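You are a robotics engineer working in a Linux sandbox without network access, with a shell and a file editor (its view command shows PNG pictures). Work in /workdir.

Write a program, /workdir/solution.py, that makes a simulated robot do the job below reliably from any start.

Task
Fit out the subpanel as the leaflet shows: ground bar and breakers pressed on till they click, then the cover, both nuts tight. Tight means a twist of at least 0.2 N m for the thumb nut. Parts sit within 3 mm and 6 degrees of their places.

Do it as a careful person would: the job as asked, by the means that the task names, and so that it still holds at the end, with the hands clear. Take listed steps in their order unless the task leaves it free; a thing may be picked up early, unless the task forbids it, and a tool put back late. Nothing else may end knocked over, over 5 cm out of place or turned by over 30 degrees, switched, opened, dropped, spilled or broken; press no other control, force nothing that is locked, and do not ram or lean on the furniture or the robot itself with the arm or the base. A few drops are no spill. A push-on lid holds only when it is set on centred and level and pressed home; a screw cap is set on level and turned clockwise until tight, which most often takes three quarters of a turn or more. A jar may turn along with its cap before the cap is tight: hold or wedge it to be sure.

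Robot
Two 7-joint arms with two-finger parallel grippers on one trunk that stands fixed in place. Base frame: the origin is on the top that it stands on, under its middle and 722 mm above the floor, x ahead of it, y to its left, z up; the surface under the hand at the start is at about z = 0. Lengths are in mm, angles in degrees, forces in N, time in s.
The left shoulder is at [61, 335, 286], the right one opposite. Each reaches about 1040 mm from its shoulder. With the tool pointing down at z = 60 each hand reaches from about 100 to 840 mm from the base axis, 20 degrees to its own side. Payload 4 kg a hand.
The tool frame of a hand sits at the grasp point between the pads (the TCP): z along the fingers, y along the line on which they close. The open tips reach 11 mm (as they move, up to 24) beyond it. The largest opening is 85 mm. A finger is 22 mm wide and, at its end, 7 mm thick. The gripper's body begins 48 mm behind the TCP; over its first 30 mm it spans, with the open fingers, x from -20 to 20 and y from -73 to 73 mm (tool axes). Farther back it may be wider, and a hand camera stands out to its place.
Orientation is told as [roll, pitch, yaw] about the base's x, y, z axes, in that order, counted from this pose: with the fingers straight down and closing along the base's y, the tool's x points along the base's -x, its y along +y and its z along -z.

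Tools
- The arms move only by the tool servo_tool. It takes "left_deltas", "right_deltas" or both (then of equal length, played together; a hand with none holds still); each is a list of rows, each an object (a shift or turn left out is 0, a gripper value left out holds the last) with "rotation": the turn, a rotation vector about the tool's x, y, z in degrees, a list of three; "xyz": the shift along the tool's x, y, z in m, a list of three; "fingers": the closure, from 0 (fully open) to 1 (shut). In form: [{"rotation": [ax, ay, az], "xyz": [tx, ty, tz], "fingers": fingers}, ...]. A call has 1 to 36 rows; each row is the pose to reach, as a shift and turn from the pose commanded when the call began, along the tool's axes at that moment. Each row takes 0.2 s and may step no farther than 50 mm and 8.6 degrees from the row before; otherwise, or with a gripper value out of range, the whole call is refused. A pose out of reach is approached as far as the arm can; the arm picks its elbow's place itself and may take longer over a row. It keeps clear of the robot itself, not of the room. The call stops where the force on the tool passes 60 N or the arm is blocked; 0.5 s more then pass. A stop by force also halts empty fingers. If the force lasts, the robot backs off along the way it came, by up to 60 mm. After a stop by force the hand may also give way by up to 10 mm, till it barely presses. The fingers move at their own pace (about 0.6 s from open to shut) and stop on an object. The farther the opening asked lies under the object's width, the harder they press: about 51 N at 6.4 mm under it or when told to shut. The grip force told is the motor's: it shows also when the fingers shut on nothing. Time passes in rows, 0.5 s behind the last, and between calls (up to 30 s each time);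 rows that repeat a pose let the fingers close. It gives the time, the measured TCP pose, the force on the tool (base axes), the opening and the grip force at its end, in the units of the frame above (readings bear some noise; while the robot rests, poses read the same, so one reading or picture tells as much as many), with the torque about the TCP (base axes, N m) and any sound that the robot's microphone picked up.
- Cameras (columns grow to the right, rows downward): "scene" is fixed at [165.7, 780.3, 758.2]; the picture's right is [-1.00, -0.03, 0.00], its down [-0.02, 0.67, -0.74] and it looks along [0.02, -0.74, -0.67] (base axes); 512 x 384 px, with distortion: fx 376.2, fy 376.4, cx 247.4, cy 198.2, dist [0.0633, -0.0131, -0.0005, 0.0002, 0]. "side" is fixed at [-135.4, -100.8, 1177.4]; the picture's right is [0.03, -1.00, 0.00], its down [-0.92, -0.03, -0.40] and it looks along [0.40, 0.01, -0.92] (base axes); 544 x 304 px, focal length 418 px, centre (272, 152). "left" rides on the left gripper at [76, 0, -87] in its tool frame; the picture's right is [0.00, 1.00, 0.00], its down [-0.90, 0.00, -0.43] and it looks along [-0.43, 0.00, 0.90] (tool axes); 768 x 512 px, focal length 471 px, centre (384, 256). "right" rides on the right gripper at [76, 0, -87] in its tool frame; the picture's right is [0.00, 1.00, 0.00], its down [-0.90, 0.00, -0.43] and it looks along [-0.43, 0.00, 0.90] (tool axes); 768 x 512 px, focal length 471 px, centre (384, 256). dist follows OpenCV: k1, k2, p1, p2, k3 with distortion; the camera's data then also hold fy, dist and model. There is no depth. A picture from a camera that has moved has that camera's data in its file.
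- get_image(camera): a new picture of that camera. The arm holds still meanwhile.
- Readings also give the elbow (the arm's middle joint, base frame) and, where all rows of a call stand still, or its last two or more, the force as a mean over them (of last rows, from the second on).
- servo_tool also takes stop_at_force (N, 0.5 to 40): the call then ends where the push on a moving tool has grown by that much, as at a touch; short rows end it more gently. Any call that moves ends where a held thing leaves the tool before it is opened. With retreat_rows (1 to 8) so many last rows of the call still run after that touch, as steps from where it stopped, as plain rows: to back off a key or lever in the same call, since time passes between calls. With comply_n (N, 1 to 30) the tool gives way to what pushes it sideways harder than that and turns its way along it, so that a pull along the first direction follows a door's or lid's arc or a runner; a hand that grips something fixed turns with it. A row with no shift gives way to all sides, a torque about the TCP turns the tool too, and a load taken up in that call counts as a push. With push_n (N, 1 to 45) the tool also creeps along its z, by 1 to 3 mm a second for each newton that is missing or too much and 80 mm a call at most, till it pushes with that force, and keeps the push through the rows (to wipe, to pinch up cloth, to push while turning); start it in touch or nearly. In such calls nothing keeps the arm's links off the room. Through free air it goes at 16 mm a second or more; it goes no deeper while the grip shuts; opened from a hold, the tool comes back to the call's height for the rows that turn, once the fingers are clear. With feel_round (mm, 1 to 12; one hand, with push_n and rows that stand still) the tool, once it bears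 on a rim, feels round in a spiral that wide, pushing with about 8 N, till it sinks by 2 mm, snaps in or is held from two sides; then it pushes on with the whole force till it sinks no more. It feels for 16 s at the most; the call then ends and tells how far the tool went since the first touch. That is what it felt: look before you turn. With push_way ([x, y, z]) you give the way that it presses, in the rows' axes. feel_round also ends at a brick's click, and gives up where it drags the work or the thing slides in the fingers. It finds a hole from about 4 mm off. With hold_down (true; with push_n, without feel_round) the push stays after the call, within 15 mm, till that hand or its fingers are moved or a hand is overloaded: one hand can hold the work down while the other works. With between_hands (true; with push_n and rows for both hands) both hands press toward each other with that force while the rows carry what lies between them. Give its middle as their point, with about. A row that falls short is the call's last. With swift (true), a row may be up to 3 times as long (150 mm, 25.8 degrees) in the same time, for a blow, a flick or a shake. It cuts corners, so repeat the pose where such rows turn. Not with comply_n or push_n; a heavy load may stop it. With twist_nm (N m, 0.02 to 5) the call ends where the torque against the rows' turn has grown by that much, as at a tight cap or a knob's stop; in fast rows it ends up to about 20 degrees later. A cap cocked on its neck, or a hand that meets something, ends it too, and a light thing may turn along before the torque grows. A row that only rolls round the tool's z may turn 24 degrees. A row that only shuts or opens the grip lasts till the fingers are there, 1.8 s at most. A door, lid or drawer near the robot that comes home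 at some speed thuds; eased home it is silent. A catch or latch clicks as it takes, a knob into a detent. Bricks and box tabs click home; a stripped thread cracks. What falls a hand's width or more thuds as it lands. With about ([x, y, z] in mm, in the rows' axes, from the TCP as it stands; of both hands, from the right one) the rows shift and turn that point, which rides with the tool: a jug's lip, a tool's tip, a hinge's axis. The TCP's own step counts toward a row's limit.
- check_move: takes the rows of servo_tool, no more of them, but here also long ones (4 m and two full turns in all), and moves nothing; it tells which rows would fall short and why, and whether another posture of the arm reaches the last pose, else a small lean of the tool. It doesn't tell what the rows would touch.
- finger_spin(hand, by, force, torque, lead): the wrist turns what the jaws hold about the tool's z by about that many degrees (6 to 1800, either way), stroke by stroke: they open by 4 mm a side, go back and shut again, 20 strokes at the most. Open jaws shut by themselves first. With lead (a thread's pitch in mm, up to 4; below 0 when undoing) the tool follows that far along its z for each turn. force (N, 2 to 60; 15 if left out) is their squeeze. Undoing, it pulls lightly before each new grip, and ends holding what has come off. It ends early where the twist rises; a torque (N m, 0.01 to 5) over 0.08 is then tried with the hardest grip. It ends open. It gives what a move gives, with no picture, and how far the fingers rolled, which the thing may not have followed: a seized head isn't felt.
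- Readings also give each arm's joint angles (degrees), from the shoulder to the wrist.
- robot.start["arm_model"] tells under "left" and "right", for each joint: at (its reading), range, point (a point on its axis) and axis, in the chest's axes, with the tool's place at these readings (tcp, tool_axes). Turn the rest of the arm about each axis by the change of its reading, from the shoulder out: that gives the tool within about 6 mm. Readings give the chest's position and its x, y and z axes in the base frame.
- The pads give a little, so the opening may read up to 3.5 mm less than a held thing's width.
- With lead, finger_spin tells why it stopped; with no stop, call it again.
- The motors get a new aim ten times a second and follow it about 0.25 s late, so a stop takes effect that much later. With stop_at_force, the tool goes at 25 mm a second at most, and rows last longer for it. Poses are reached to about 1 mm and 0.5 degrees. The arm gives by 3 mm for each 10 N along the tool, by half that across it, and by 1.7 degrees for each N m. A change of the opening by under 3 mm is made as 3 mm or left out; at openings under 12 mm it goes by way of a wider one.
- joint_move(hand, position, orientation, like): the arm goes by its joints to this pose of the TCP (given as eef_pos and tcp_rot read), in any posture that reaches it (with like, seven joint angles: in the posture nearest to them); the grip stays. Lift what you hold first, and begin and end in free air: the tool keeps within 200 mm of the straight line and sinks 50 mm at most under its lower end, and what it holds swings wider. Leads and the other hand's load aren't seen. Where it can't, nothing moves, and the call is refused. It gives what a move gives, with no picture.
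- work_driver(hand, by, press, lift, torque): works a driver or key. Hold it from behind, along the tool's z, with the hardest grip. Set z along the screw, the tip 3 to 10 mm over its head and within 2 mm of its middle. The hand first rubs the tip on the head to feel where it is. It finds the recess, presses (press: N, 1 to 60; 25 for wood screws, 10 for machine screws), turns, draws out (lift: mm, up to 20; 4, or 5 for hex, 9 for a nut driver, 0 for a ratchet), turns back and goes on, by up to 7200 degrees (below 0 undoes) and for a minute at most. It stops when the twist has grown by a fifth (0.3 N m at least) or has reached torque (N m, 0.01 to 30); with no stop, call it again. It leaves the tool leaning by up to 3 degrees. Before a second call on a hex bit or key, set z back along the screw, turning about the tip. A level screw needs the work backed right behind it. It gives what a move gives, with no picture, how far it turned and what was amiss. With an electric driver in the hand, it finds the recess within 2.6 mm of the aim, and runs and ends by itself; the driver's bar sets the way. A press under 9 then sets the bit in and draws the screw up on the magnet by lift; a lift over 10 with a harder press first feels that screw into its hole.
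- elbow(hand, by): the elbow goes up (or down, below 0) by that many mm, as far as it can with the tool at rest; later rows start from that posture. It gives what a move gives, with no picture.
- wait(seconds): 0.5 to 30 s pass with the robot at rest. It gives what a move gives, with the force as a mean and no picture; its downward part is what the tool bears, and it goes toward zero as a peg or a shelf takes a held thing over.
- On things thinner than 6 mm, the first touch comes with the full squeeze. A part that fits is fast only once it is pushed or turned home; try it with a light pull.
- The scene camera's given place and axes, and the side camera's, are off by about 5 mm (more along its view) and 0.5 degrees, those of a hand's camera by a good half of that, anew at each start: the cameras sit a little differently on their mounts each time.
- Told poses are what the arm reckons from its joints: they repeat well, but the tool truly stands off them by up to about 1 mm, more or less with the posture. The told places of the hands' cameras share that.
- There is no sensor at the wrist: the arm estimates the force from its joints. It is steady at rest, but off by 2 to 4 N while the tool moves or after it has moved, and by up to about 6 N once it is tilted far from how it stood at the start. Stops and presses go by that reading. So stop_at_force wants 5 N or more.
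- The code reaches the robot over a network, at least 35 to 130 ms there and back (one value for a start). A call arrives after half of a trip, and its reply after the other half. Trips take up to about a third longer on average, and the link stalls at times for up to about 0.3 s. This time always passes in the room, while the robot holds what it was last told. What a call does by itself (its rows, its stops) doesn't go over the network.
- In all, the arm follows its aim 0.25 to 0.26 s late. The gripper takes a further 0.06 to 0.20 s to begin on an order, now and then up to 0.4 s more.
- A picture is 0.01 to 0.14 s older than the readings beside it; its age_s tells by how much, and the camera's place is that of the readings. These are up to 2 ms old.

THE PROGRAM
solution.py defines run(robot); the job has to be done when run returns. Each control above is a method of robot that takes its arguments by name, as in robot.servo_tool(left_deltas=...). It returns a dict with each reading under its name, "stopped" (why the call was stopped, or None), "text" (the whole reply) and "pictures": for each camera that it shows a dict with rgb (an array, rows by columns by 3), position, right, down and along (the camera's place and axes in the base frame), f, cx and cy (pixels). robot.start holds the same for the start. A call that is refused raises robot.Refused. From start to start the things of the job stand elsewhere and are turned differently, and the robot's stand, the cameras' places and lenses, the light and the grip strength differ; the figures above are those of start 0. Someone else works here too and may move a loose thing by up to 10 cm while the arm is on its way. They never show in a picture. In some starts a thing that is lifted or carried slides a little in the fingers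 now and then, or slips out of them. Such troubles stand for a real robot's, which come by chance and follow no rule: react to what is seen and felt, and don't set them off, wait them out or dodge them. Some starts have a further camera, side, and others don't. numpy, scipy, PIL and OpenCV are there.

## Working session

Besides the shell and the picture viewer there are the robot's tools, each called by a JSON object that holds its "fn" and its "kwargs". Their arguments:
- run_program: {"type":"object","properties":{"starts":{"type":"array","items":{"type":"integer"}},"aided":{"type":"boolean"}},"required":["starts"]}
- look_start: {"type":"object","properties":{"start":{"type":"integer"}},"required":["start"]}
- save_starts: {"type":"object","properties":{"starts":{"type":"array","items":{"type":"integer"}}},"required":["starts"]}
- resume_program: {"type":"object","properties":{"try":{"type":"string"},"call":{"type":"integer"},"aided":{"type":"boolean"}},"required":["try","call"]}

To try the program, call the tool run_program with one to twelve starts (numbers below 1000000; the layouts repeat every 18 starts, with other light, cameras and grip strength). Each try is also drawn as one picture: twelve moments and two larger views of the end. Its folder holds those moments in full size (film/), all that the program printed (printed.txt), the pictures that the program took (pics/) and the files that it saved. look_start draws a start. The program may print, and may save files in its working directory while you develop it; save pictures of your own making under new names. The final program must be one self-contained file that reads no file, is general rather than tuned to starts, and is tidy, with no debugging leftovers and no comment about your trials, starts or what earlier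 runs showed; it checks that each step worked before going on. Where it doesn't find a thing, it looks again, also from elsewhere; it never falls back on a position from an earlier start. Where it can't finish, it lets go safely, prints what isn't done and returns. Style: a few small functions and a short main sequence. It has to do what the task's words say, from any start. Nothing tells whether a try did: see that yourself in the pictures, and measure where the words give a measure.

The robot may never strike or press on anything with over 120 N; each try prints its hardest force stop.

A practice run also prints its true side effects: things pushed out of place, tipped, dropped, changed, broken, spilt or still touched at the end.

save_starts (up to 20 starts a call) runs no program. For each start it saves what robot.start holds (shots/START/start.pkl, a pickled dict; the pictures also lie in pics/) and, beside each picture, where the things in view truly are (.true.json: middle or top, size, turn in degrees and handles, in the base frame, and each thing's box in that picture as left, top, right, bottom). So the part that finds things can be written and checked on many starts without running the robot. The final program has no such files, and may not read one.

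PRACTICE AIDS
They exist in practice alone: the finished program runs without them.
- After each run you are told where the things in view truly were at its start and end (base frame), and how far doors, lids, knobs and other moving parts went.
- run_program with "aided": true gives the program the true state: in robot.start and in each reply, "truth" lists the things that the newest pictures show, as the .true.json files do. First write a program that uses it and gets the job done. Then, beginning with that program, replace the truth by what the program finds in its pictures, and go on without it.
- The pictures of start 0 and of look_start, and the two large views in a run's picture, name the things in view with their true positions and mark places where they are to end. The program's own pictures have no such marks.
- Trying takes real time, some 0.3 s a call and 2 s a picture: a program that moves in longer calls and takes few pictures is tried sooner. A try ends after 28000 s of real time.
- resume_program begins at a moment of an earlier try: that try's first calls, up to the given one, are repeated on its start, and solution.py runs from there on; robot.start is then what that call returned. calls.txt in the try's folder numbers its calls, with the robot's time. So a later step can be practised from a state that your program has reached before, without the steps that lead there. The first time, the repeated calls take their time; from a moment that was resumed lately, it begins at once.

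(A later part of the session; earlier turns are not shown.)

```bash
cd /workdir && cat src/d_vision.py
```

```text
# ---------------------------------------------------------------- seeing

# Log brightness against the bench nearby, log red/green and log green/blue.
SHADES = {'wood': (0, .16, .29), 'dark': (-.8, .02, .05), 'grey': (0, .01, .05),
          'red': (-.4, .85, .14), 'green': (-.35, -.57, .48), 'blue': (-.25, -.35, -.41),
          'paper': (.35, .06, .12), 'steel': (.3, .01, .05), 'hole': (-1.4, .05, .08),
          'black': (-1.1, .02, .05), 'rim': (.25, .01, .05), 'brass': (-.25, .24, .84)}
WOOD, BLACK, DARK, GREY, RED, GREEN, BLUE = range(7)
# How well a pixel with each label suits a surface of each colour.
SUITS = {'wood': (1, .3, .3, .4, .4, .4, .4), 'dark': (0, 1, 1, .4, .3, .3, .3),
         'black': (0, 1, .6, .2, .6, .6, .6), 'grey': (0, .2, .8, 1, 0, 0, 0),
         'paper': (0, .5, .6, 1, .3, .3, .3), 'steel': (.8, .5, .7, 1, 0, 0, 0),
         'red': (0, 0, 0, .3, 1, 0, 0), 'green': (0, 0, 0, .3, 0, 1, 0), 'blue': (0, 0, 0, .3, 0, 0, 1),
         'brass': (1, .3, .4, .2, .6, 1, 0)}
CELL = 8


def shades_of(rgb):
    """The picture in the terms of SHADES, levelled on the wood in it."""
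    log = np.log(cv2.GaussianBlur(rgb.astype(np.float32), (0, 0), .7) + 12)
    shades = np.dstack([log.mean(2), -np.diff(log)])
    coarse = cv2.resize(shades, None, fx=1 / CELL, fy=1 / CELL, interpolation=cv2.INTER_AREA)
    wood = (norm(coarse[..., 1:] - SHADES['wood'][1:]) < .11) & (coarse[..., 0] > 4.2)
    typical = np.median(coarse[wood], 0) if wood.mean() > .03 else np.add(SHADES['wood'], (4.85, 0, 0))
    excess, share = (cv2.GaussianBlur(layer.astype(np.float32), (0, 0), 7)
                     for layer in (wood * (coarse[..., 0] - typical[0]), wood))
    shades[..., 0] -= cv2.resize(excess / (share + .03), rgb.shape[1::-1])
    return (shades - typical + SHADES['wood']).astype(np.float32)


def labels_of(shades):
    bright, redness, warmth = cv2.split(shades)
    woody = redness + warmth > .29
    return np.select([redness - .5 * warmth > .38, warmth - 1.5 * redness > .6, redness + warmth < -.3,
                      bright < -.85, bright < np.where(woody, -.7, -.4), woody],
                     [RED, GREEN, BLUE, BLACK, DARK, WOOD], GREY).astype(np.uint8)


def tones_of(shades):
    """Shades on a linear scale, on which a blurred edge stays in its place."""
    tones = shades * np.float32(2)
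    tones[..., 0] = 1
    return tones * np.exp(shades[..., :1])


class Model(Body):
    """A body with what it takes to match it in pictures."""

    def __init__(self, solids):
        super().__init__(solids)
        self.colours = np.array([colour for _, colour in solids] + ['wood'])
        self.tones = tones_of(np.array([SHADES[colour] for colour in self.colours]))
        self.corners = np.vstack([rings.reshape(-1, 3) for rings, _ in solids])
        self.low, self.high = self.corners.min(0), self.corners.max(0)
        self.middle = (self.low + self.high) / 2
        edges = []
        for rings, _ in solids:
            points, directions = edge_points(rings)
            radius = min(2, .14 * np.ptp(rings, (0, 1)).min()) * (len(rings[0]) == 4)
            edges.append((points, directions, radius * np.sign(points - rings.mean((0, 1))) * (directions == 0)))
        self.points, self.directions, self.bevels = map(np.vstack, zip(*edges))

    def contour(self, eye):
        """The edge points as they are seen from the eye, drawn in where the edges are rounded."""
        normals = unit(np.cross(self.directions, self.points - eye) + 1e-9)
        height = (normals * self.bevels).sum(1)
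        inset = np.sign(height) * np.maximum(np.abs(height) - np.abs(self.bevels).max(1), 0)
        return self.points - inset[:, None] * normals

    def seen(self, view, place, pixels):
        """The depth and the solid at these pixels; the solid is -1 beside the model."""
        camera = inv(place) @ view.place
        depth, solid = self.cast(camera[:3, 3], view.rays(pixels) @ camera[:3, :3].T)
        return depth, np.where(np.isfinite(depth), solid, -1)


class View:
    """A picture of a hand camera, and how deep it is clear of the solids in the way."""

    def __init__(self, picture, hand, in_the_way):
        self.hand = hand
        self.told = frame(squared(np.c_[picture['right'], picture['down'], picture['along']]),
                          picture['position'])
        self.focal, self.centre = picture['f'], np.array([picture['cx'], picture['cy']]) - .5
        shades = shades_of(picture['rgb'])
        self.tones, self.labels = tones_of(shades), labels_of(shades)
        self.size = np.array(self.labels.shape[::-1])
        self.clear = np.full(self.size[::-1] // CELL, 1e4, np.float32)
        self.clear = self.behind(in_the_way).clear

    @property
    def place(self):
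        return self.told @ self.hand.mount

    def rays(self, pixels):
        return np.c_[(pixels - self.centre) / self.focal, np.ones(len(pixels))]

    def project(self, points, mount=np.eye(4)):
        local = at(inv(self.place @ mount), points)
        return local[:, :2] / np.maximum(local[:, 2:], 1) * self.focal + self.centre, local[:, 2]

    def at_height(self, pixels, height):
        rays, origin = self.rays(pixels) @ self.place[:3, :3].T, self.place[:3, 3]
        return origin + rays * (height - origin[2]) / np.minimum(rays[:, 2:], -1e-3)

    def behind(self, solids):
        """The same view with more solids in the way."""
        if not solids:
            return self
        cells = np.indices(self.clear.shape)[::-1].reshape(2, -1).T
        rays = self.rays((cells + .5) * CELL) @ self.place[:3, :3].T
        depth = Body(solids).cast(self.place[:3, 3], rays)[0].reshape(self.clear.shape)
        view = copy(self)
        view.clear = np.minimum(self.clear, cv2.erode(depth.astype(np.float32), np.ones((3, 3))))
        return view

    def shows(self, pixels, depth):
        column, row = np.moveaxis(np.clip(pixels, 0, self.size - 1).astype(int) // CELL, -1, 0)
        inside = ((pixels > 3) & (pixels < self.size - 4)).all(-1)
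        return inside & (depth > 20) & (self.clear[row, column] > depth - 12)

    def sample(self, layer, pixels):
        column, row = np.moveaxis(np.clip(pixels + .5, 0, self.size - 1).astype(int), -1, 0)
        return layer[row, column]

    def label_at(self, pixels):
        return self.sample(self.labels, pixels)

    def blobs(self, labels, least, most):
        """Middles of the patches with these labels whose area on the bench lies between the limits."""
        mask = cv2.morphologyEx(np.isin(self.labels, labels).astype(np.uint8), cv2.MORPH_CLOSE, np.ones((7, 7)))
        mask = cv2.morphologyEx(mask, cv2.MORPH_OPEN, np.ones((3, 3)))
        _, _, stats, middles = cv2.connectedComponentsWithStats(mask)
        depth = self.project(self.at_height(middles[1:], 10))[1]
        area = stats[1:, cv2.CC_STAT_AREA] * (depth / self.focal) ** 2
        return middles[1:][(area > least) & (area < most) & (depth < 1100) & self.shows(middles[1:], depth - 50)]


def overlap(view, model, place, play=0):
    """How well the model's colours suit the picture, and the place, shifted by up to `play` cells."""
    corners, depth = view.project(at(place, model.corners))
    low, high = corners.min(0), corners.max(0)
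    cell = np.sqrt(np.prod(high - low)) / 22
    if depth.min() < 30 or not 0.5 < cell < 60:
        return 0, place
    grid = np.stack(np.meshgrid(*map(np.arange, low - 1.5 * cell, high + 2 * cell, [cell] * 2)), 2)
    hit, solid = model.seen(view, place, grid.reshape(-1, 2))
    near = cv2.dilate((solid >= 0).reshape(grid.shape[:2]).astype(np.uint8), np.ones((4, 4))).ravel() > 0
    shifts = np.array(list(product(range(-play, play + 1), repeat=2))) * cell
    pixels = grid.reshape(-1, 2)[near] + shifts[:, None]
    shown = view.shows(pixels, np.minimum(hit[near], depth.mean()))
    labels, colours = view.label_at(pixels), model.colours[solid[near]]
    scores = []
    for colour in set(colours) & set(SUITS):
        chosen = colours == colour
        suited = np.array(SUITS[colour])[labels[:, chosen]]
        scores.append(np.where(shown[:, chosen], suited, .6).mean(1))
    scores = np.mean(scores, 0)
    middle = at(place, [model.middle])
    shift = view.at_height(view.project(middle)[0] + shifts[scores.argmax()], middle[0, 2]) - middle
    return scores.max(), pose(*shift[0]) @ place


def bare(view, model, place):
    """Whether the picture shows the bench where the model's solid colours should be."""
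    corners = view.project(at(place, model.corners))[0]
    pixels = np.array(list(product(*np.linspace(corners.min(0), corners.max(0), 30).T)))
    depth, solid = model.seen(view, place, pixels)
    inside = (solid >= 0) & (model.colours[solid] != 'steel')
    wood = view.shows(pixels, depth) & (view.label_at(pixels) == WOOD)
    return wood[inside].sum() > .45 * inside.sum()


def outline(view, model, place):
    """Edge points that cleanly part two colours here: point, pixel, normal, contrast, share in sight."""
    pixels, depth = view.project(at(place, model.points))
    along = view.project(at(place, model.points + model.directions))[0] - pixels
    normals = unit(along[:, ::-1] * [-1, 1] + 1e-9)
    index = np.flatnonzero((model.seen(view, place, pixels)[0] > depth - 1)
                           & (norm(along) * depth > .3 * view.focal))
    solids = np.array([model.seen(view, place, (pixels + side * normals)[index])[1] for side in (-.4, .4, -1.6, 1.6)])
    tones = model.tones[solids]
    contrast, wider = tones[1] - tones[0], tones[3] - tones[2]
    clean = norm(wider - contrast) < .5 * norm(contrast)
    contrast[np.isin(model.colours[solids[:2]], ('steel', 'wood')).all(0)] = 0      # a mirror: any contrast
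    chosen = clean & view.shows(pixels[index], depth[index])
    points = model.contour(at(inv(place), view.place[:3, 3]))[index[chosen]]
    share = chosen.sum() / max(clean.sum(), 1)
    return points, view.project(at(place, points))[0], normals[index[chosen]], contrast[chosen], share


def find_edges(view, model, place, reach):
    """Follows the outline's normals to the picture's edges: model points, pixels, normals, count sought."""
    points, pixels, normals, contrast, _ = outline(view, model, place)
    if not len(points):
        return points, pixels, normals, 0
    offsets = np.arange(-reach - 2, reach + 2.1, .5)
    lines = (pixels[:, None] + offsets[:, None] * normals[:, None]).astype(np.float32)
    profile = cv2.remap(view.tones, lines, None, cv2.INTER_LINEAR, borderMode=cv2.BORDER_REPLICATE)
    rise, offsets = profile[:, 4:] - profile[:, :-4], offsets[3:-3]
    rise = np.where(contrast.any(1)[:, None], (rise * unit(contrast + 1e-9)[:, None]).sum(2), norm(rise))
    before, here, after = rise[:, :-2], rise[:, 1:-1], rise[:, 2:]
    peaks = here * (here >= np.maximum(before, after))
    best = np.arange(len(points)), (peaks * np.exp(-.5 * (offsets / reach) ** 2)).argmax(1)
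    found = offsets[best[1]] + .25 * ((before - after) / np.minimum(before - 2 * here + after, -1e-6))[best]
    good = peaks[best] > .03 + .08 * norm(contrast)
    return points[good], (pixels + found[:, None] * normals)[good], normals[good], len(points)


def fit(views, model, place, spread, pivot=None, reaches=(6, 4, 2), mount_spread=0):
    """Moves the model onto the pictures' edges; `spread` is the doubt in each of the pivot's six ways.

    Returns its place, the share of its outline that was met and a correction of the camera's mount.
    """
    pivot = pose(*at(place, model.middle)) if pivot is None else pivot
    scale = np.r_[spread, np.broadcast_to(mount_spread, 6)].astype(float)
    free = np.flatnonzero(scale)

    def frames(values):
        step = np.zeros(12)
        step[free] = values * scale[free]
        return pivot @ screw(step[:6]) @ inv(pivot) @ place, screw(step[6:])

    def misses(values):
        moved, mount = frames(values)
        return np.concatenate([((view.project(at(moved, points), mount)[0] - pixels) * normals).sum(1)
                               for view, (points, pixels, normals, _) in zip(views, edges)])

    def costs(values, soft):
        scaled = misses(values) / soft
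        return np.r_[soft * np.sign(scaled) * np.sqrt(np.log1p(scaled ** 2)), values]

    values = np.zeros(len(free))
    for reach in reaches:
        moved, mount = frames(values)
        edges = [find_edges(view, model, view.place @ inv(view.place @ mount) @ moved, reach) for view in views]
        values = least_squares(costs, values, args=[reach / 3], max_nfev=8).x
    near = .9 + .4 * views[0].focal / norm(views[0].place[:3, 3] - pivot[:3, 3])
    met = (np.abs(misses(values)) < near).sum() / (sum(edge[3] for edge in edges) + 10)
    return frames(values)[0], met, frames(values)[1]


# ---------------------------------------------------------------- seeing a thing that lies askew, on any background

EYES = Rotation.random(150, 0).apply(Z)


@cache
def aspects(model):
    """As seen from each of the EYES: edge points, their directions, face points and how labels suit these."""
    dice, found = np.random.default_rng(0), []
    for eye in model.middle + 400 * EYES:
        edges = dice.choice(np.flatnonzero(model.cast(eye, model.points - eye)[0] > .998), 90)
        rays = dice.uniform(model.low, model.high, (1500, 3)) - eye
        depth, solid = model.cast(eye, rays)
        colours = np.where(np.isfinite(depth), model.colours[solid], '')
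        counts = Counter(colours)
        odds = np.array([counts[colour] ** -.5 * (colour in SUITS) for colour in colours])
        faces = dice.choice(len(rays), 60, p=odds / odds.sum())
        found.append((model.points[edges], model.directions[edges], eye + (rays * depth[:, None])[faces],
                      [SUITS[colour] for colour in colours[faces]]))
    return list(map(np.array, zip(*found)))


def grain(view, blur):
    """The strength and the doubled direction of the edges round each pixel, as a complex number."""
    light = view.tones[..., :1]
    shades = cv2.GaussianBlur(np.dstack([np.log(light), view.tones[..., 1:] / light / 4]), (0, 0), .8)
    down, right = np.gradient(shades, axis=(0, 1))
    squares = (right + 1j * down) ** 2
    field = squares.sum(2) / (np.abs(squares).sum(2) + .03 ** 2)
    return cv2.GaussianBlur(np.dstack([field.real, field.imag]), (0, 0), blur) @ [1, 1j] * np.hypot(1, blur / 1.6)


def likeness(view, model, places, blur):
    """For each place, how well the picture has edges on the model's edges and its colours on its faces."""
    def pixels(points):
        local = points @ cameras[:, :3, :3].swapaxes(1, 2) + cameras[:, None, :3, 3]
        return local[..., :2] / local[..., 2:] * view.focal + view.centre

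    cameras, field = inv(view.place) @ places, grain(view, blur)
    nearest = ((inv(cameras)[:, :3, 3] - model.middle) @ EYES.T).argmax(1)
    edges, directions, faces, suits = (part[nearest] for part in aspects(model))
    along = unit(pixels(edges + directions) - pixels(edges) + 1e-9) @ [1, 1j]
    support = -(view.sample(field, pixels(edges)) * along.conj() ** 2).real
    suited = np.take_along_axis(suits, view.label_at(pixels(faces))[..., None], 2)
    clutter = np.abs(view.sample(field, pixels(faces)))
    return (support.clip(None, .7).mean(1) / .7 - clutter.mean(1) / 2) * suited.mean((1, 2))


def crossings(views, labels, areas):
    """Points at which the rays to patches with these labels meet, in any two views."""
    rays = [(view.place[:3, 3], view.place[:3, :3] @ ray)
            for view in views for ray in view.rays(view.blobs(labels, *areas))]
    for (first, way), (second, other) in combinations(rays, 2):
        if norm(second - first) > 50:
            lengths = np.linalg.lstsq(np.c_[way, -other], second - first, None)[0]
            ends = np.array([first + lengths[0] * way, second + lengths[1] * other])
            if norm(ends[0] - ends[1]) < 10 and -20 < ends[0, 2] < 140:
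                yield ends.mean(0)
```

```bash
cd /workdir && cat lg.sh; for s in 8 26 14 32 53 17 1 20 39 46; do echo == $s; grep -E "WIND|PRINT|PLAN|LOWER" runs/015_start$s/log.txt | cut -c1-150; done
```

```text
# lg.sh RUN_START FROM TO : log lines by call number
awk -v a=$2 -v b=$3 '{c=substr($2,2)+0; if(c>=a&&c<=b)print}' runs/$1/log.txt | sed "s/{'stop_at_force': /{/; s/the force on the tool changed by as much as was asked.*got/FORCE/; s/; the commanded pose is now the measured one//; s/, / /g; s/  */ /g" | cut -c1-${4:-170}
== 8
   173 c79 PLAN thumb nut left w26 sp16 lean 0/0 cost 82 [79.9, -118.0, 0.0, 0.0, 0.0, 58.5] -> SEAT [451.5, 0.8, 69.0, 0.1, -0.1, -0.1] cpu 3
   243 c98   LOWER thum gap 4.98 off [0.1, 0.1, 5.0, -0.2, 0.0, -0.0]
   609 c275 WIND 3200 (np.float64(3220.3823287948394), np.False_)
   610 c276 WIND -3580.38 (np.float64(-5.7792360164148855), np.True_)
   610 c276 PRINT Setback: the thumb nut did not come tight.
   841 c369 PLAN thumb nut right w26 sp16 lean 30/30 cost 216 [98.5, 8.8, 0.0, 0.0, 0.0, 57.0] ->  [330.0, -90.0, 0.0, 0.0, 0.0, 45.0] cpu 3
   881 c388   LOWER thum gap -2.01 off [-0.1, -0.0, -1.9, 0.3, 0.2, -0.0]
   886 c391 PLAN thumb nut left w26 sp16 lean 0/0 cost 49 [330.0, -90.0, 0.0, 0.0, 0.0, 45.0] -> SEAT [451.5, 0.8, 69.0, 0.1, -0.1, -0.1] cpu 2
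   922 c409   LOWER thum gap 16.07 off [-0.2, -0.3, 16.1, -0.3, -0.0, 0.1]
   964 c420   LOWER thum gap 16.29 off [0.3, 0.7, 16.3, 0.2, 0.1, 0.9]
  1009 c433   LOWER thum gap 16.29 off [-0.0, 1.2, 16.3, -0.2, -0.1, 0.9]
  1045 c438 PRINT Setback: the left hand did not arrive: it fell short.
== 26
   177 c79 PLAN thumb nut left w26 sp16 lean 0/0 cost 82 [80.0, -116.6, 0.0, 0.0, 0.0, 8.3] -> SEAT [451.4, -0.5, 68.4, 0.1, -0.0, 0.0] cpu 2
   243 c98   LOWER thum gap 6.0 off [0.0, -0.2, 6.0, 0.1, -0.1, 0.1]
   632 c287 WIND 3200 (np.float64(3216.0346537976448), np.False_)
   961 c420 WIND -3576.03 (np.float64(-3591.462221545471), np.False_)
   961 c420 PRINT Setback: the thumb nut did not come tight.
   981 c431 PLAN thumb nut left w26 sp16 lean 0/0 cost 49 [329.9, -89.5, 0.0, 0.0, 0.0, 0.4] -> SEAT [451.4, -0.5, 68.4, 0.1, -0.0, 0.0] cpu 2
  1010 c446   LOWER thum gap 6.44 off [0.6, -0.2, 6.4, 0.1, -0.0, 0.0]
== 14
   165 c79 PLAN thumb nut right w26 sp16 lean 0/0 cost 26 [445.4, -189.4, 0.0, 0.0, 0.0, 9.3] -> SEAT [501.2, -50.7, 69.3, 0.1, -0.1, -0.0] cpu 2
   231 c96   LOWER thum gap 5.2 off [-0.2, 0.8, 5.2, 0.2, -0.1, 0.0]
   386 c157 WIND 3200 (np.float64(1742.5625002756426), np.True_)
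   405 c175 PLAN thumb nut right w26 sp16 lean 10/10 cost 123 [357.4, -146.5, 0.0, 0.0, 0.0, 32.6] -> SEAT [759.6, -50.9, 69.6, 0.1, -0.1, -0.0] cpu 0
   439 c192   LOWER thum gap 4.97 off [0.2, 0.1, 5.0, 0.1, 0.1, 0.1]
   878 c425 WIND 3200 (np.float64(3219.1051386480744), np.False_)
== 32
   179 c82 PLAN thumb nut right w26 sp16 lean 0/0 cost 26 [444.4, -190.7, 0.0, 0.0, 0.0, 31.8] -> SEAT [500.8, -49.7, 69.1, 0.1, 0.0, 0.1] cpu 2
   247 c103   LOWER thum gap 5.62 off [0.7, 0.5, 5.6, 0.2, -0.3, -0.1]
   622 c288 WIND 3200 (np.float64(3265.4255409476596), np.False_)
   948 c409 WIND -3625.43 (np.float64(-3660.0), np.False_)
   948 c409 PRINT Setback: the thumb nut did not come tight.
   974 c422 PLAN thumb nut left w26 sp16 lean 0/0 cost 50 [356.9, -147.6, 0.0, 0.0, 0.0, 60.2] -> SEAT [500.8, -49.7, 69.1, 0.1, 0.0, 0.1] cpu 2
  1032 c443   LOWER thum gap 5.02 off [-0.4, 1.0, 5.0, 0.2, 0.1, -0.0]
== 53
   170 c80 PLAN thumb nut right w26 sp16 lean 0/0 cost 38 [359.7, -73.7, 0.0, 0.0, 0.0, 29.2] -> SEAT [500.4, -50.8, 68.5, 0.1, -0.0, 0.0] cpu 2
   230 c97   LOWER thum gap 5.57 off [0.0, 0.9, 5.6, -0.0, 0.1, 0.0]
   776 c474 WIND 3200 (np.float64(3218.3857517646297), np.False_)
   776 c475 PRINT Setback: the thumb nut slipped out.
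   967 c556 PLAN thumb nut right w26 sp16 lean 0/0 cost 43 [310.5, 5.6, 0.0, 0.0, 0.0, 43.7] -> SEAT [500.4, -50.8, 68.5, 0.1, -0.0, 0.0] cpu 1
  1004 c575   LOWER thum gap 16.64 off [-0.2, 0.3, 16.6, 0.2, 0.2, -0.1]
  1048 c587   LOWER thum gap 16.38 off [-1.5, 0.8, 16.4, -0.1, 0.0, 1.1]
  1087 c594 PRINT Setback: the right hand did not arrive: it fell short.
== 17
   166 c80 PLAN thumb nut right w26 sp16 lean 0/0 cost 37 [360.6, -72.2, 0.0, 0.0, 0.0, 57.2] -> SEAT [501.1, -49.7, 67.7, 0.2, 0.1, -0.1] cpu 2
   235 c102   LOWER thum gap 13.71 off [0.7, -0.4, 13.7, 0.0, 0.1, 0.1]
   386 c161 WIND 3200 (np.float64(1645.900167913085), np.True_)
   402 c179 PLAN thumb nut right w26 sp16 lean 10/10 cost 87 [311.2, 6.8, 0.0, 0.0, 0.0, -1.1] -> SEAT [759.5, -50.1, 67.4, 0.2, 0.1, -0.1] cpu 0
   443 c201   LOWER thum gap 2.63 off [-0.9, -0.1, 2.7, 1.1, -1.9, -0.1]
   839 c601 WIND 3200 (np.int64(0), np.False_)
== 1
   147 c72 PLAN cover right w12 sp16 lean 3/0 cost 82 [215.9, -578.4, 8.8, 2.2, -2.1, 138.3] -> SEAT [300.0, -179.6, 65.8, 0.1, 0.1, -90.0] cpu 1
   216 c91   LOWER cove gap 0.36 off [0.0, -0.3, 0.4, -0.2, 0.0, -0.0]
   219 c94 PLAN thumb nut left w26 sp16 lean 10/10 cost 137 [429.0, -28.0, 0.0, 0.0, 0.0, 32.3] ->  [480.0, 30.0, 0.0, 0.0, 0.0, 0.0] cpu 5
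   263 c114   LOWER thum gap 0.27 off [0.6, 0.1, 0.3, 0.1, 0.1, -0.1]
   268 c117 PLAN thumb nut right w26 sp16 lean 0/0 cost 53 [480.0, 30.0, 0.0, 0.0, 0.0, 0.0] -> SEAT [299.9, -50.4, 67.9, 0.1, 0.1, -90.0] cpu 2
   312 c141   LOWER thum gap 6.07 off [-0.3, 0.2, 6.1, 0.1, 0.0, 0.0]
   658 c302 WIND 3200 (np.float64(3214.9585822600793), np.False_)
   986 c431 WIND -3574.96 (np.float64(-3624.8290947675987), np.False_)
   986 c431 PRINT Setback: the thumb nut did not come tight.
  1022 c448 PLAN thumb nut right w26 sp16 lean 0/0 cost 51 [480.5, 31.1, 0.0, 0.0, 0.0, 0.2] -> SEAT [299.9, -50.4, 67.9, 0.1, 0.1, -90.0] cpu 1
  1038 c455 PRINT Setback: the thumb nut does not lie as expected.
  1038 c455 PLAN thumb nut right w26 sp16 lean 0/0 cost 52 [480.2, 30.5, 0.0, 0.0, 0.0, 58.9] -> SEAT [299.9, -50.4, 67.9, 0.1, 0.1, -90.0] cpu 2
  1077 c478   LOWER thum gap 6.2 off [0.3, 0.8, 6.2, 0.1, -0.1, 0.2]
== 20
   150 c75 PLAN cover right w12 sp16 lean 3/0 cost 65 [321.5, -476.7, 11.1, -1.7, 2.1, -74.7] -> SEAT [249.6, -130.3, 67.3, 0.0, -0.0, -89.9] cpu 1
   227 c96   LOWER cove gap 1.14 off [-0.2, 0.2, 1.2, -0.2, -0.1, -0.0]
   230 c99 PLAN thumb nut right w26 sp16 lean 0/0 cost 90 [114.0, 104.2, 0.0, 0.0, 0.0, 27.8] -> SEAT [249.4, -1.1, 69.2, 0.0, -0.0, -89.9] cpu 2
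   263 c116   LOWER thum gap 5.16 off [0.0, 0.6, 5.2, 0.2, 0.1, 0.2]
   581 c245 WIND 3200 (np.float64(3264.172189568869), np.False_)
   906 c370 WIND -3624.17 (np.float64(-3713.7503683676823), np.False_)
   906 c370 PRINT Setback: the thumb nut did not come tight.
   928 c382 PLAN thumb nut right w26 sp16 lean 0/0 cost 64 [239.4, 118.3, 0.0, 0.0, 0.0, 0.9] -> SEAT [249.4, -1.1, 69.2, 0.0, -0.0, -89.9] cpu 2
   967 c402   LOWER thum gap 5.29 off [0.1, 0.7, 5.3, 0.1, -0.2, 0.2]
== 39
   181 c84 PLAN cover right w12 sp16 lean 4/0 cost 60 [319.1, -604.3, 13.4, 3.4, -1.4, 111.1] -> SEAT [300.3, -279.9, 66.2, 0.0, -0.0, -89.8] cpu 1
   247 c105   LOWER cove gap 0.09 off [-0.3, -0.1, 0.1, -0.0, -0.0, 0.2]
   250 c108 PLAN thumb nut left w26 sp16 lean 0/0 cost 77 [212.8, -102.7, 0.0, 0.0, 0.0, 40.1] -> SEAT [300.0, -150.7, 68.1, 0.0, -0.0, -89.8] cpu 2
   296 c132   LOWER thum gap 12.79 off [0.2, 0.6, 12.8, -0.2, 0.1, -0.0]
   882 c533 WIND 3200 (np.float64(3176.578629978669), np.False_)
== 46
   164 c78 PLAN cover right w12 sp16 lean 4/0 cost 26 [485.1, -491.4, 13.0, -3.4, 2.7, -94.6] -> SEAT [338.7, -197.5, 65.8, 0.0, -0.1, -45.0] cpu 1
   234 c96   LOWER cove gap 9.84 off [-0.8, 0.3, 9.8, 0.1, 0.8, -0.2]
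   244 c101 PLAN thumb nut left w26 sp16 lean 0/0 cost 66 [267.5, -0.2, 0.0, 0.0, 0.0, 2.3] -> SEAT [247.3, -106.2, 67.7, 0.0, -0.1, -45.0] cpu 1
   285 c123   LOWER thum gap 6.11 off [0.2, -0.7, 6.1, -0.1, -0.1, -0.1]
   911 c523 WIND 3200 (np.float64(2931.3638343796374), np.False_)
   949 c548 WIND -3291.36 (np.float64(-162.59135038259433), np.True_)
   949 c548 PRINT Setback: the thumb nut did not come tight.
   968 c558 PLAN thumb nut left w26 sp16 lean 2/0 cost 98 [249.5, -107.4, 64.3, -1.4, -2.0, 63.5] -> SEAT [247.3, -106.2, 67.7, 0.0, -0.1, -45.0] cpu 
   991 c567 PRINT Setback: the thumb nut slipped out.
  1010 c575 PLAN thumb nut left w26 sp16 lean 13/0 cost 159 [251.1, -104.8, 65.5, -6.6, -10.9, 83.2] -> SEAT [247.3, -106.2, 67.7, 0.0, -0.1, -45.0] c
  1038 c585 PRINT Setback: the thumb nut slipped out.
  1056 c593 PLAN thumb nut left w26 sp16 lean 1/0 cost 86 [249.4, -106.7, 65.7, -1.1, 0.9, -172.2] -> SEAT [247.3, -106.2, 67.7, 0.0, -0.1, -45.0] cpu
  1084 c604 PRINT Setback: the thumb nut slipped out.
```

```bash
cd /workdir && echo 14; sh lg.sh 015_start14 92 160 150; echo 20; sh lg.sh 015_start20 112 150 150
```

```text
14
 224 c92 joint r [501.2 -50.4 135.0 0.0 -0.2 -90.0] F [1.1 -1.1 -1.3] T 0.18 w 26.7 
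 224 c93 pic 21 right
 224 c93 HELD thum met 0.64 moved [0.3 -0.6 0.1 0.3 0.4 -0.0]
 226 c94 servo r [501.6 -50.9 134.8 0.4 -0.4 -90.0] F [-0.3 -0.6 -0.1] T 0.17 w 26.7 
 228 c95 servo r [501.3 -50.7 118.2 0.4 -0.3 -90.0] F [0.9 0.0 0.9] T 0.16 w 26.7 {8} 
 231 c96 servo r [501.1 -50.1 104.7 0.4 -0.3 -89.9] F [-0.1 -0.5 0.7] T 0.18 w 26.7 {8} stopped in row 11 (right hand): FORCE 
 231 c96 LOWER thum gap 5.2 off [-0.2 0.8 5.2 0.2 -0.1 0.0]
 233 c97 servo r [501.4 -50.2 104.5 0.4 -0.2 -150.0] F [3.5 2.7 0.1] T 0.1 w 26.7 {'twist_nm': 0.3} 
 234 c98 servo r [500.3 -50.8 104.4 0.4 -0.2 -150.1] F [1.6 1.3 -0.2] T 0.12 w 32.5 
 238 c99 servo r [501.9 -50.1 105.0 0.4 -0.6 -30.0] F [-0.7 0.5 0.0] T 0.15 w 32.5 
 239 c100 servo r [501.6 -50.6 104.8 0.1 -0.6 -30.0] F [-2.1 -1.5 0.4] T 0.15 w 26.7 
 243 c101 servo r [500.5 -50.6 104.5 0.3 -0.2 -150.1] F [3.8 -0.4 -1.7] T 0.09 w 26.7 {'twist_nm': 0.3} 
 244 c102 servo r [500.3 -50.5 104.2 0.3 -0.2 -150.1] F [0.2 -0.1 -1.6] T 0.06 w 33.1 
 248 c103 servo r [501.7 -50.0 104.1 0.5 -0.5 -30.0] F [-0.5 0.3 -0.6] T -0.05 w 33.1 
 250 c104 servo r [501.6 -50.3 104.0 0.3 -0.5 -30.0] F [-1.2 -2.1 -0.2] T -0.02 w 26.7 
 254 c105 servo r [501.3 -50.2 103.7 0.4 -0.3 -149.9] F [3.7 -1.2 -1.0] T 0.16 w 26.7 {'twist_nm': 0.3} 
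 256 c106 servo r [500.5 -50.4 104.4 0.3 -0.4 -150.0] F [0.3 -0.8 -0.1] T 0.07 w 32.8 
 260 c107 servo r [501.6 -50.2 103.8 0.5 -0.7 -29.7] F [1.6 0.7 -1.9] T 0.14 w 32.8 
 261 c108 servo r [501.4 -50.5 103.9 0.3 -0.7 -29.8] F [-0.4 -1.2 -1.4] T 0.15 w 26.7 
 265 c109 servo r [501.0 -50.7 103.5 0.4 -0.2 -150.2] F [4.0 0.8 0.9] T 0.15 w 26.7 {'twist_nm': 0.3} 
 266 c110 servo r [499.9 -50.2 103.5 0.2 -0.3 -150.0] F [1.2 1.5 0.5] T 0.07 w 32.8 
 270 c111 servo r [502.1 -49.9 103.6 0.2 -0.7 -29.9] F [0.6 -0.6 -1.0] T 0.08 w 32.8 
 271 c112 servo r [501.4 -50.5 103.2 0.0 -0.7 -29.9] F [-1.2 -2.1 0.1] T 0.12 w 26.7 
 275 c113 servo r [501.1 -50.6 102.9 0.2 -0.3 -150.0] F [3.5 -0.1 -1.0] T 0.09 w 26.7 {'twist_nm': 0.3} 
 276 c114 servo r [500.0 -50.1 103.1 0.3 -0.3 -150.1] F [1.3 0.4 -0.5] T 0.01 w 32.8 
 280 c115 servo r [501.7 -50.1 103.1 0.5 -0.5 -30.0] F [0.2 0.7 0.0] T 0.09 w 32.8 
 281 c116 servo r [501.4 -50.4 103.0 0.3 -0.5 -30.1] F [-1.3 -1.2 0.7] T 0.08 w 26.7 
 286 c117 servo r [501.3 -50.4 102.7 0.3 -0.4 -150.0] F [3.7 0.5 0.5] T 0.12 w 26.7 {'twist_nm': 0.3} 
 287 c118 servo r [500.3 -50.3 102.8 0.2 -0.4 -150.0] F [0.5 -0.3 0.1] T 0.11 w 32.8 
 291 c119 servo r [502.2 -50.3 103.1 0.4 -0.5 -29.8] F [0.3 0.3 0.8] T 0.06 w 32.8 
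 292 c120 servo r [501.0 -50.2 102.8 0.2 -0.4 -29.8] F [-2.0 -1.4 1.5] T 0.02 w 26.7 
 297 c121 servo r [501.1 -50.2 102.5 0.3 -0.3 -150.2] F [3.1 1.2 -0.3] T 0.09 w 26.4 {'twist_nm': 0.3} 
 298 c122 servo r [500.0 -51.0 102.4 0.4 -0.3 -150.1] F [0.2 0.6 -0.7] T 0.03 w 32.8 
 302 c123 servo r [501.9 -49.6 103.1 0.4 -0.5 -29.6] F [-1.0 -0.4 -0.5] T 0.05 w 32.8 
 303 c124 servo r [501.9 -50.7 102.9 0.2 -0.5 -29.6] F [-2.0 -2.2 0.6] T 0.06 w 26.4 
 307 c125 servo r [500.9 -50.7 102.6 0.2 -0.5 -149.8] F [0.2 0.2 0.6] T 0.13 w 26.4 {'twist_nm': 0.3} 
 308 c126 servo r [500.9 -50.7 102.5 0.2 -0.5 -149.9] F [0.4 -0.1 0.7] T 0.11 w 32.8 
 312 c127 servo r [502.0 -49.6 102.5 0.3 -0.4 -30.0] F [1.1 -1.2 0.0] T 0.08 w 32.8 
 313 c128 servo r [501.7 -50.8 102.6 0.1 -0.4 -29.8] F [-0.7 -3.7 2.2] T 0.11 w 26.4 
 318 c129 servo r [500.9 -50.8 102.3 0.1 -0.6 -149.8] F [0.9 0.3 0.4] T 0.05 w 26.4 {'twist_nm': 0.3} 
 319 c130 servo r [500.9 -50.8 102.2 0.1 -0.6 -149.8] F [1.8 -0.1 0.1] T 0.05 w 33.6 
 322 c131 servo r [501.4 -49.8 102.5 0.3 -0.5 -30.0] F [0.0 -0.3 0.5] T 0.05 w 33.6 
 324 c132 servo r [501.2 -50.3 102.3 -0.0 -0.4 -29.9] F [-2.6 -2.3 1.5] T 0.07 w 26.4 
 328 c133 servo r [501.3 -50.3 102.0 0.1 -0.4 -149.9] F [2.1 1.1 0.1] T 0.05 w 26.4 {'twist_nm': 0.3} 
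 329 c134 servo r [500.2 -51.0 102.0 0.1 -0.4 -149.8] F [1.0 -0.3 0.3] T 0.04 w 33.6 
 333 c135 servo r [501.8 -50.4 102.1 0.3 -0.6 -29.8] F [0.9 0.0 -0.1] T 0.05 w 33.6 
 334 c136 servo r [501.7 -50.5 102.0 0.2 -0.5 -29.9] F [-1.3 -2.9 1.1] T 0.08 w 26.4 
 338 c137 servo r [501.0 -50.5 101.6 0.2 -0.3 -150.0] F [2.5 -0.1 0.4] T 0.15 w 26.4 {'twist_nm': 0.3} 
 339 c138 servo r [500.1 -50.2 101.4 0.2 -0.2 -150.0] F [1.0 -0.2 0.6] T 0.2 w 33.6 
 343 c139 servo r [501.4 -50.4 101.3 0.4 -0.6 -29.8] F [0.9 -0.3 -1.1] T 0.01 w 33.6 
 345 c140 servo r [501.4 -50.4 101.8 0.1 -0.6 -29.8] F [-0.4 -2.2 -0.8] T -0.04 w 26.1 
 346 c141 servo r [501.3 -50.6 101.7 0.2 -0.5 -56.4] F [-0.4 -1.0 0.3] T 0.26 w 26.1 {'twist_nm': 0.3} stopped in row 4 (right hand): the torque grew 
 348 c142 servo r [501.3 -50.6 101.6 0.2 -0.5 -56.4] F [0.0 -0.5 0.3] T 0.28 w 33.6 
 349 c143 servo r [501.7 -50.1 101.8 0.2 -0.6 -29.7] F [0.0 0.2 0.0] T 0.16 w 33.6 
 350 c144 servo r [501.5 -50.5 101.8 0.2 -0.5 -29.7] F [0.9 0.9 0.5] T 0.14 w 26.4 
 354 c145 servo r [500.9 -50.6 101.5 0.3 -0.1 -150.1] F [3.6 2.2 -0.5] T 0.13 w 26.4 {'twist_nm': 0.3} 
 355 c146 servo r [500.5 -50.6 101.5 0.3 -0.5 -150.0] F [0.7 1.8 0.5] T 0.09 w 32.8 
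 359 c147 servo r [501.3 -50.2 101.3 0.1 -0.5 -29.7] F [0.6 -0.2 -0.8] T 0.05 w 32.8 
 361 c148 servo r [501.3 -50.4 101.6 0.1 -0.5 -29.7] F [0.7 -0.2 -0.6] T 0.1 w 26.4 
 364 c149 servo r [501.3 -50.4 101.3 0.2 -0.3 -150.3] F [3.4 4.0 0.5] T 0.03 w 26.4 {'twist_nm': 0.3} 
 366 c150 servo r [500.1 -51.0 101.6 0.2 -0.3 -149.8] F [1.0 1.7 0.1] T 0.06 w 33.6 
 370 c151 servo r [501.5 -50.3 101.5 0.4 -0.5 -29.9] F [0.9 0.6 0.5] T 0.13 w 33.6 
 371 c152 servo r [501.4 -50.5 101.4 0.4 -0.5 -29.8] F [1.1 0.7 0.6] T 0.15 w 26.4 
 375 c153 servo r [501.1 -50.5 101.2 0.2 -0.2 -150.1] F [3.6 2.0 0.3] T 0.08 w 26.1 {'twist_nm': 0.3} 
 376 c154 servo r [500.1 -50.6 100.8 0.4 -0.5 -149.9] F [1.3 -0.7 0.6] T 0.04 w 33.6 
 380 c155 servo r [501.2 -49.9 100.9 0.2 -0.5 -29.7] F [1.2 -0.4 -0.4] T -0.14 w 33.6 
 381 c156 servo r [501.0 -50.2 100.9 0.2 -0.5 -29.8] F [1.2 -0.3 -0.1] T -0.11 w 26.1 
 386 c157 servo r [501.3 -50.2 100.7 0.2 -0.3 -126.0] F [0.1 -0.6 0.5] T 0.25 w 26.1 {'twist_nm': 0.3} stopped in row 14 (right hand): the torque grew
 386 c157 WIND 3200 (np.float64(1742.5625002756426) np.True_)
 388 c158 wait r [501.3 -50.2 100.7 0.2 -0.3 -125.9] F [-0.2 -1.4 0.6] T 0.25 w 26.1 
 389 c159 servo r [501.3 -50.2 100.6 0.2 -0.3 -125.9] F [-0.5 -1.5 0.4] T 0.23 w 33.6 
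 390 c160 servo r [501.9 -50.5 100.5 0.3 -0.4 -105.9] F [0.7 -0.3 1.0] T 0.14 w 33.6 
20
 257 c112 joint r [249.1 -0.7 135.6 0.0 -0.0 -179.7] F [0.4 0.7 0.4] T -0.11 w 26.9 
 257 c113 pic 24 right
 257 c113 HELD thum met 0.8 moved [-0.0 -0.4 -0.3 -0.0 -0.1 -0.0]
 259 c114 servo r [249.0 -0.5 135.6 0.0 -0.0 -179.7] F [0.4 0.7 0.5] T -0.11 w 26.9 
 260 c115 servo r [248.7 -1.1 118.6 0.0 -0.0 -179.7] F [-0.7 -0.7 2.0] T 0.04 w 26.9 {8} 
 263 c116 servo r [249.5 -1.2 105.0 0.0 -0.0 -179.7] F [1.0 0.2 1.4] T 0.08 w 26.9 {8} stopped in row 11 (right hand): FORCE 
 263 c116 LOWER thum gap 5.16 off [0.0 0.6 5.2 0.2 0.1 0.2]
 265 c117 servo r [249.3 -1.3 104.9 -0.2 -0.1 119.7] F [1.3 -2.7 2.3] T -0.07 w 26.9 {'twist_nm': 0.3} 
 266 c118 servo r [249.6 0.5 104.8 0.3 0.1 120.2] F [0.7 -0.3 2.4] T -0.08 w 32.3 
 270 c119 servo r [249.3 -2.3 104.7 0.2 0.0 -119.8] F [-0.1 -0.6 1.5] T 0.02 w 32.3 
 271 c120 servo r [249.0 -2.1 104.7 0.2 0.0 -119.8] F [-0.3 0.5 1.2] T -0.02 w 26.9 
 275 c121 servo r [248.9 -0.1 104.4 0.2 0.1 120.1] F [-1.2 -1.2 1.8] T 0.03 w 26.9 {'twist_nm': 0.3} 
 276 c122 servo r [249.4 0.4 104.5 0.2 0.1 120.1] F [0.8 -2.3 1.1] T 0.06 w 33.3 
 280 c123 servo r [249.7 -2.2 104.9 0.2 -0.1 -119.8] F [0.0 0.6 0.7] T -0.07 w 33.3 
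 281 c124 servo r [249.3 -1.8 105.1 0.1 -0.1 -119.7] F [-2.0 1.4 0.5] T -0.09 w 26.9 
 286 c125 servo r [249.1 -0.5 104.8 0.2 -0.0 120.3] F [0.8 -1.6 0.8] T -0.04 w 26.9 {'twist_nm': 0.3} 
 287 c126 servo r [249.1 -0.5 104.7 0.2 -0.0 120.3] F [1.7 1.1 0.2] T 0.02 w 32.8 
 290 c127 servo r [250.1 -2.5 104.5 0.0 -0.2 -119.9] F [-1.1 0.5 1.2] T -0.13 w 32.8 
 292 c128 servo r [249.3 -1.7 104.7 -0.2 -0.2 -119.8] F [-2.3 0.7 -0.4] T -0.05 w 26.9 
 295 c129 servo r [249.5 -0.7 104.2 0.2 -0.2 120.1] F [0.1 -1.8 2.8] T -0.12 w 26.9 {'twist_nm': 0.3} 
 296 c130 servo r [249.3 -0.5 103.5 0.2 -0.2 120.2] F [1.9 -1.6 0.1] T 0.02 w 32.8 
 300 c131 servo r [249.8 -2.1 103.3 0.0 -0.1 -119.7] F [1.0 -1.7 0.6] T -0.06 w 32.8 
 302 c132 servo r [249.2 -1.7 104.3 0.0 -0.1 -119.7] F [0.5 -1.2 4.1] T -0.06 w 26.9 
 306 c133 servo r [249.2 -0.6 104.0 0.2 -0.3 119.9] F [-0.2 -2.7 2.6] T -0.07 w 26.9 {'twist_nm': 0.3} 
 307 c134 servo r [249.2 -0.6 104.0 0.1 -0.3 119.9] F [1.3 -0.7 2.1] T -0.09 w 32.8 
 311 c135 servo r [249.8 -1.8 103.3 0.0 -0.0 -119.9] F [0.3 1.0 1.4] T -0.11 w 32.8 
 312 c136 servo r [249.5 -1.7 103.2 0.0 -0.0 -119.9] F [-1.3 1.9 -0.4] T -0.11 w 26.9 
 317 c137 servo r [249.2 -0.6 102.7 0.3 -0.0 120.4] F [0.0 -2.0 0.7] T 0.02 w 26.9 {'twist_nm': 0.3} 
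 318 c138 servo r [249.6 -0.1 102.7 0.0 -0.1 120.0] F [0.1 -1.2 3.1] T -0.15 w 32.8 
 322 c139 servo r [249.8 -1.9 103.1 0.1 -0.3 -119.9] F [1.9 0.5 1.6] T -0.05 w 32.8 
 324 c140 servo r [249.5 -1.5 103.5 0.0 -0.2 -119.8] F [-0.2 1.6 1.8] T -0.07 w 26.9 
 327 c141 servo r [249.4 -0.9 103.1 0.3 -0.1 120.2] F [-0.8 -1.9 -0.1] T -0.04 w 26.9 {'twist_nm': 0.3} 
 328 c142 servo r [249.6 -0.7 103.1 0.0 -0.2 120.2] F [0.4 -0.4 0.5] T -0.05 w 32.8 
 332 c143 servo r [249.8 -1.7 103.4 0.3 -0.2 -119.6] F [2.1 1.1 1.1] T -0.24 w 32.8 
 334 c144 servo r [249.5 -1.5 103.2 0.1 -0.3 -119.6] F [-0.5 1.1 2.3] T -0.27 w 26.9 
 336 c145 servo r [249.3 -1.3 103.1 0.3 0.1 -157.4] F [-1.2 -0.1 0.1] T -0.01 w 26.9 {'twist_nm': 0.3} stopped in row 6 (right hand): the torque grew 
 337 c146 servo r [249.3 -1.3 103.0 0.3 0.1 -157.4] F [-0.7 0.0 -0.3] T 0.0 w 32.8 
 338 c147 servo r [250.0 -2.0 103.6 0.4 -0.2 -119.7] F [-0.4 -0.1 -0.6] T -0.03 w 32.8 
 340 c148 servo r [249.4 -1.4 102.4 0.2 -0.3 -119.6] F [-1.8 2.3 1.0] T -0.07 w 26.4 
 344 c149 servo r [249.3 -0.9 102.1 0.0 -0.1 119.9] F [-1.5 -3.4 1.6] T -0.21 w 25.9 {'twist_nm': 0.3} 
 345 c150 servo r [249.8 0.1 102.8 0.0 -0.1 120.4] F [2.0 1.1 0.7] T -0.19 w 32.8 
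```

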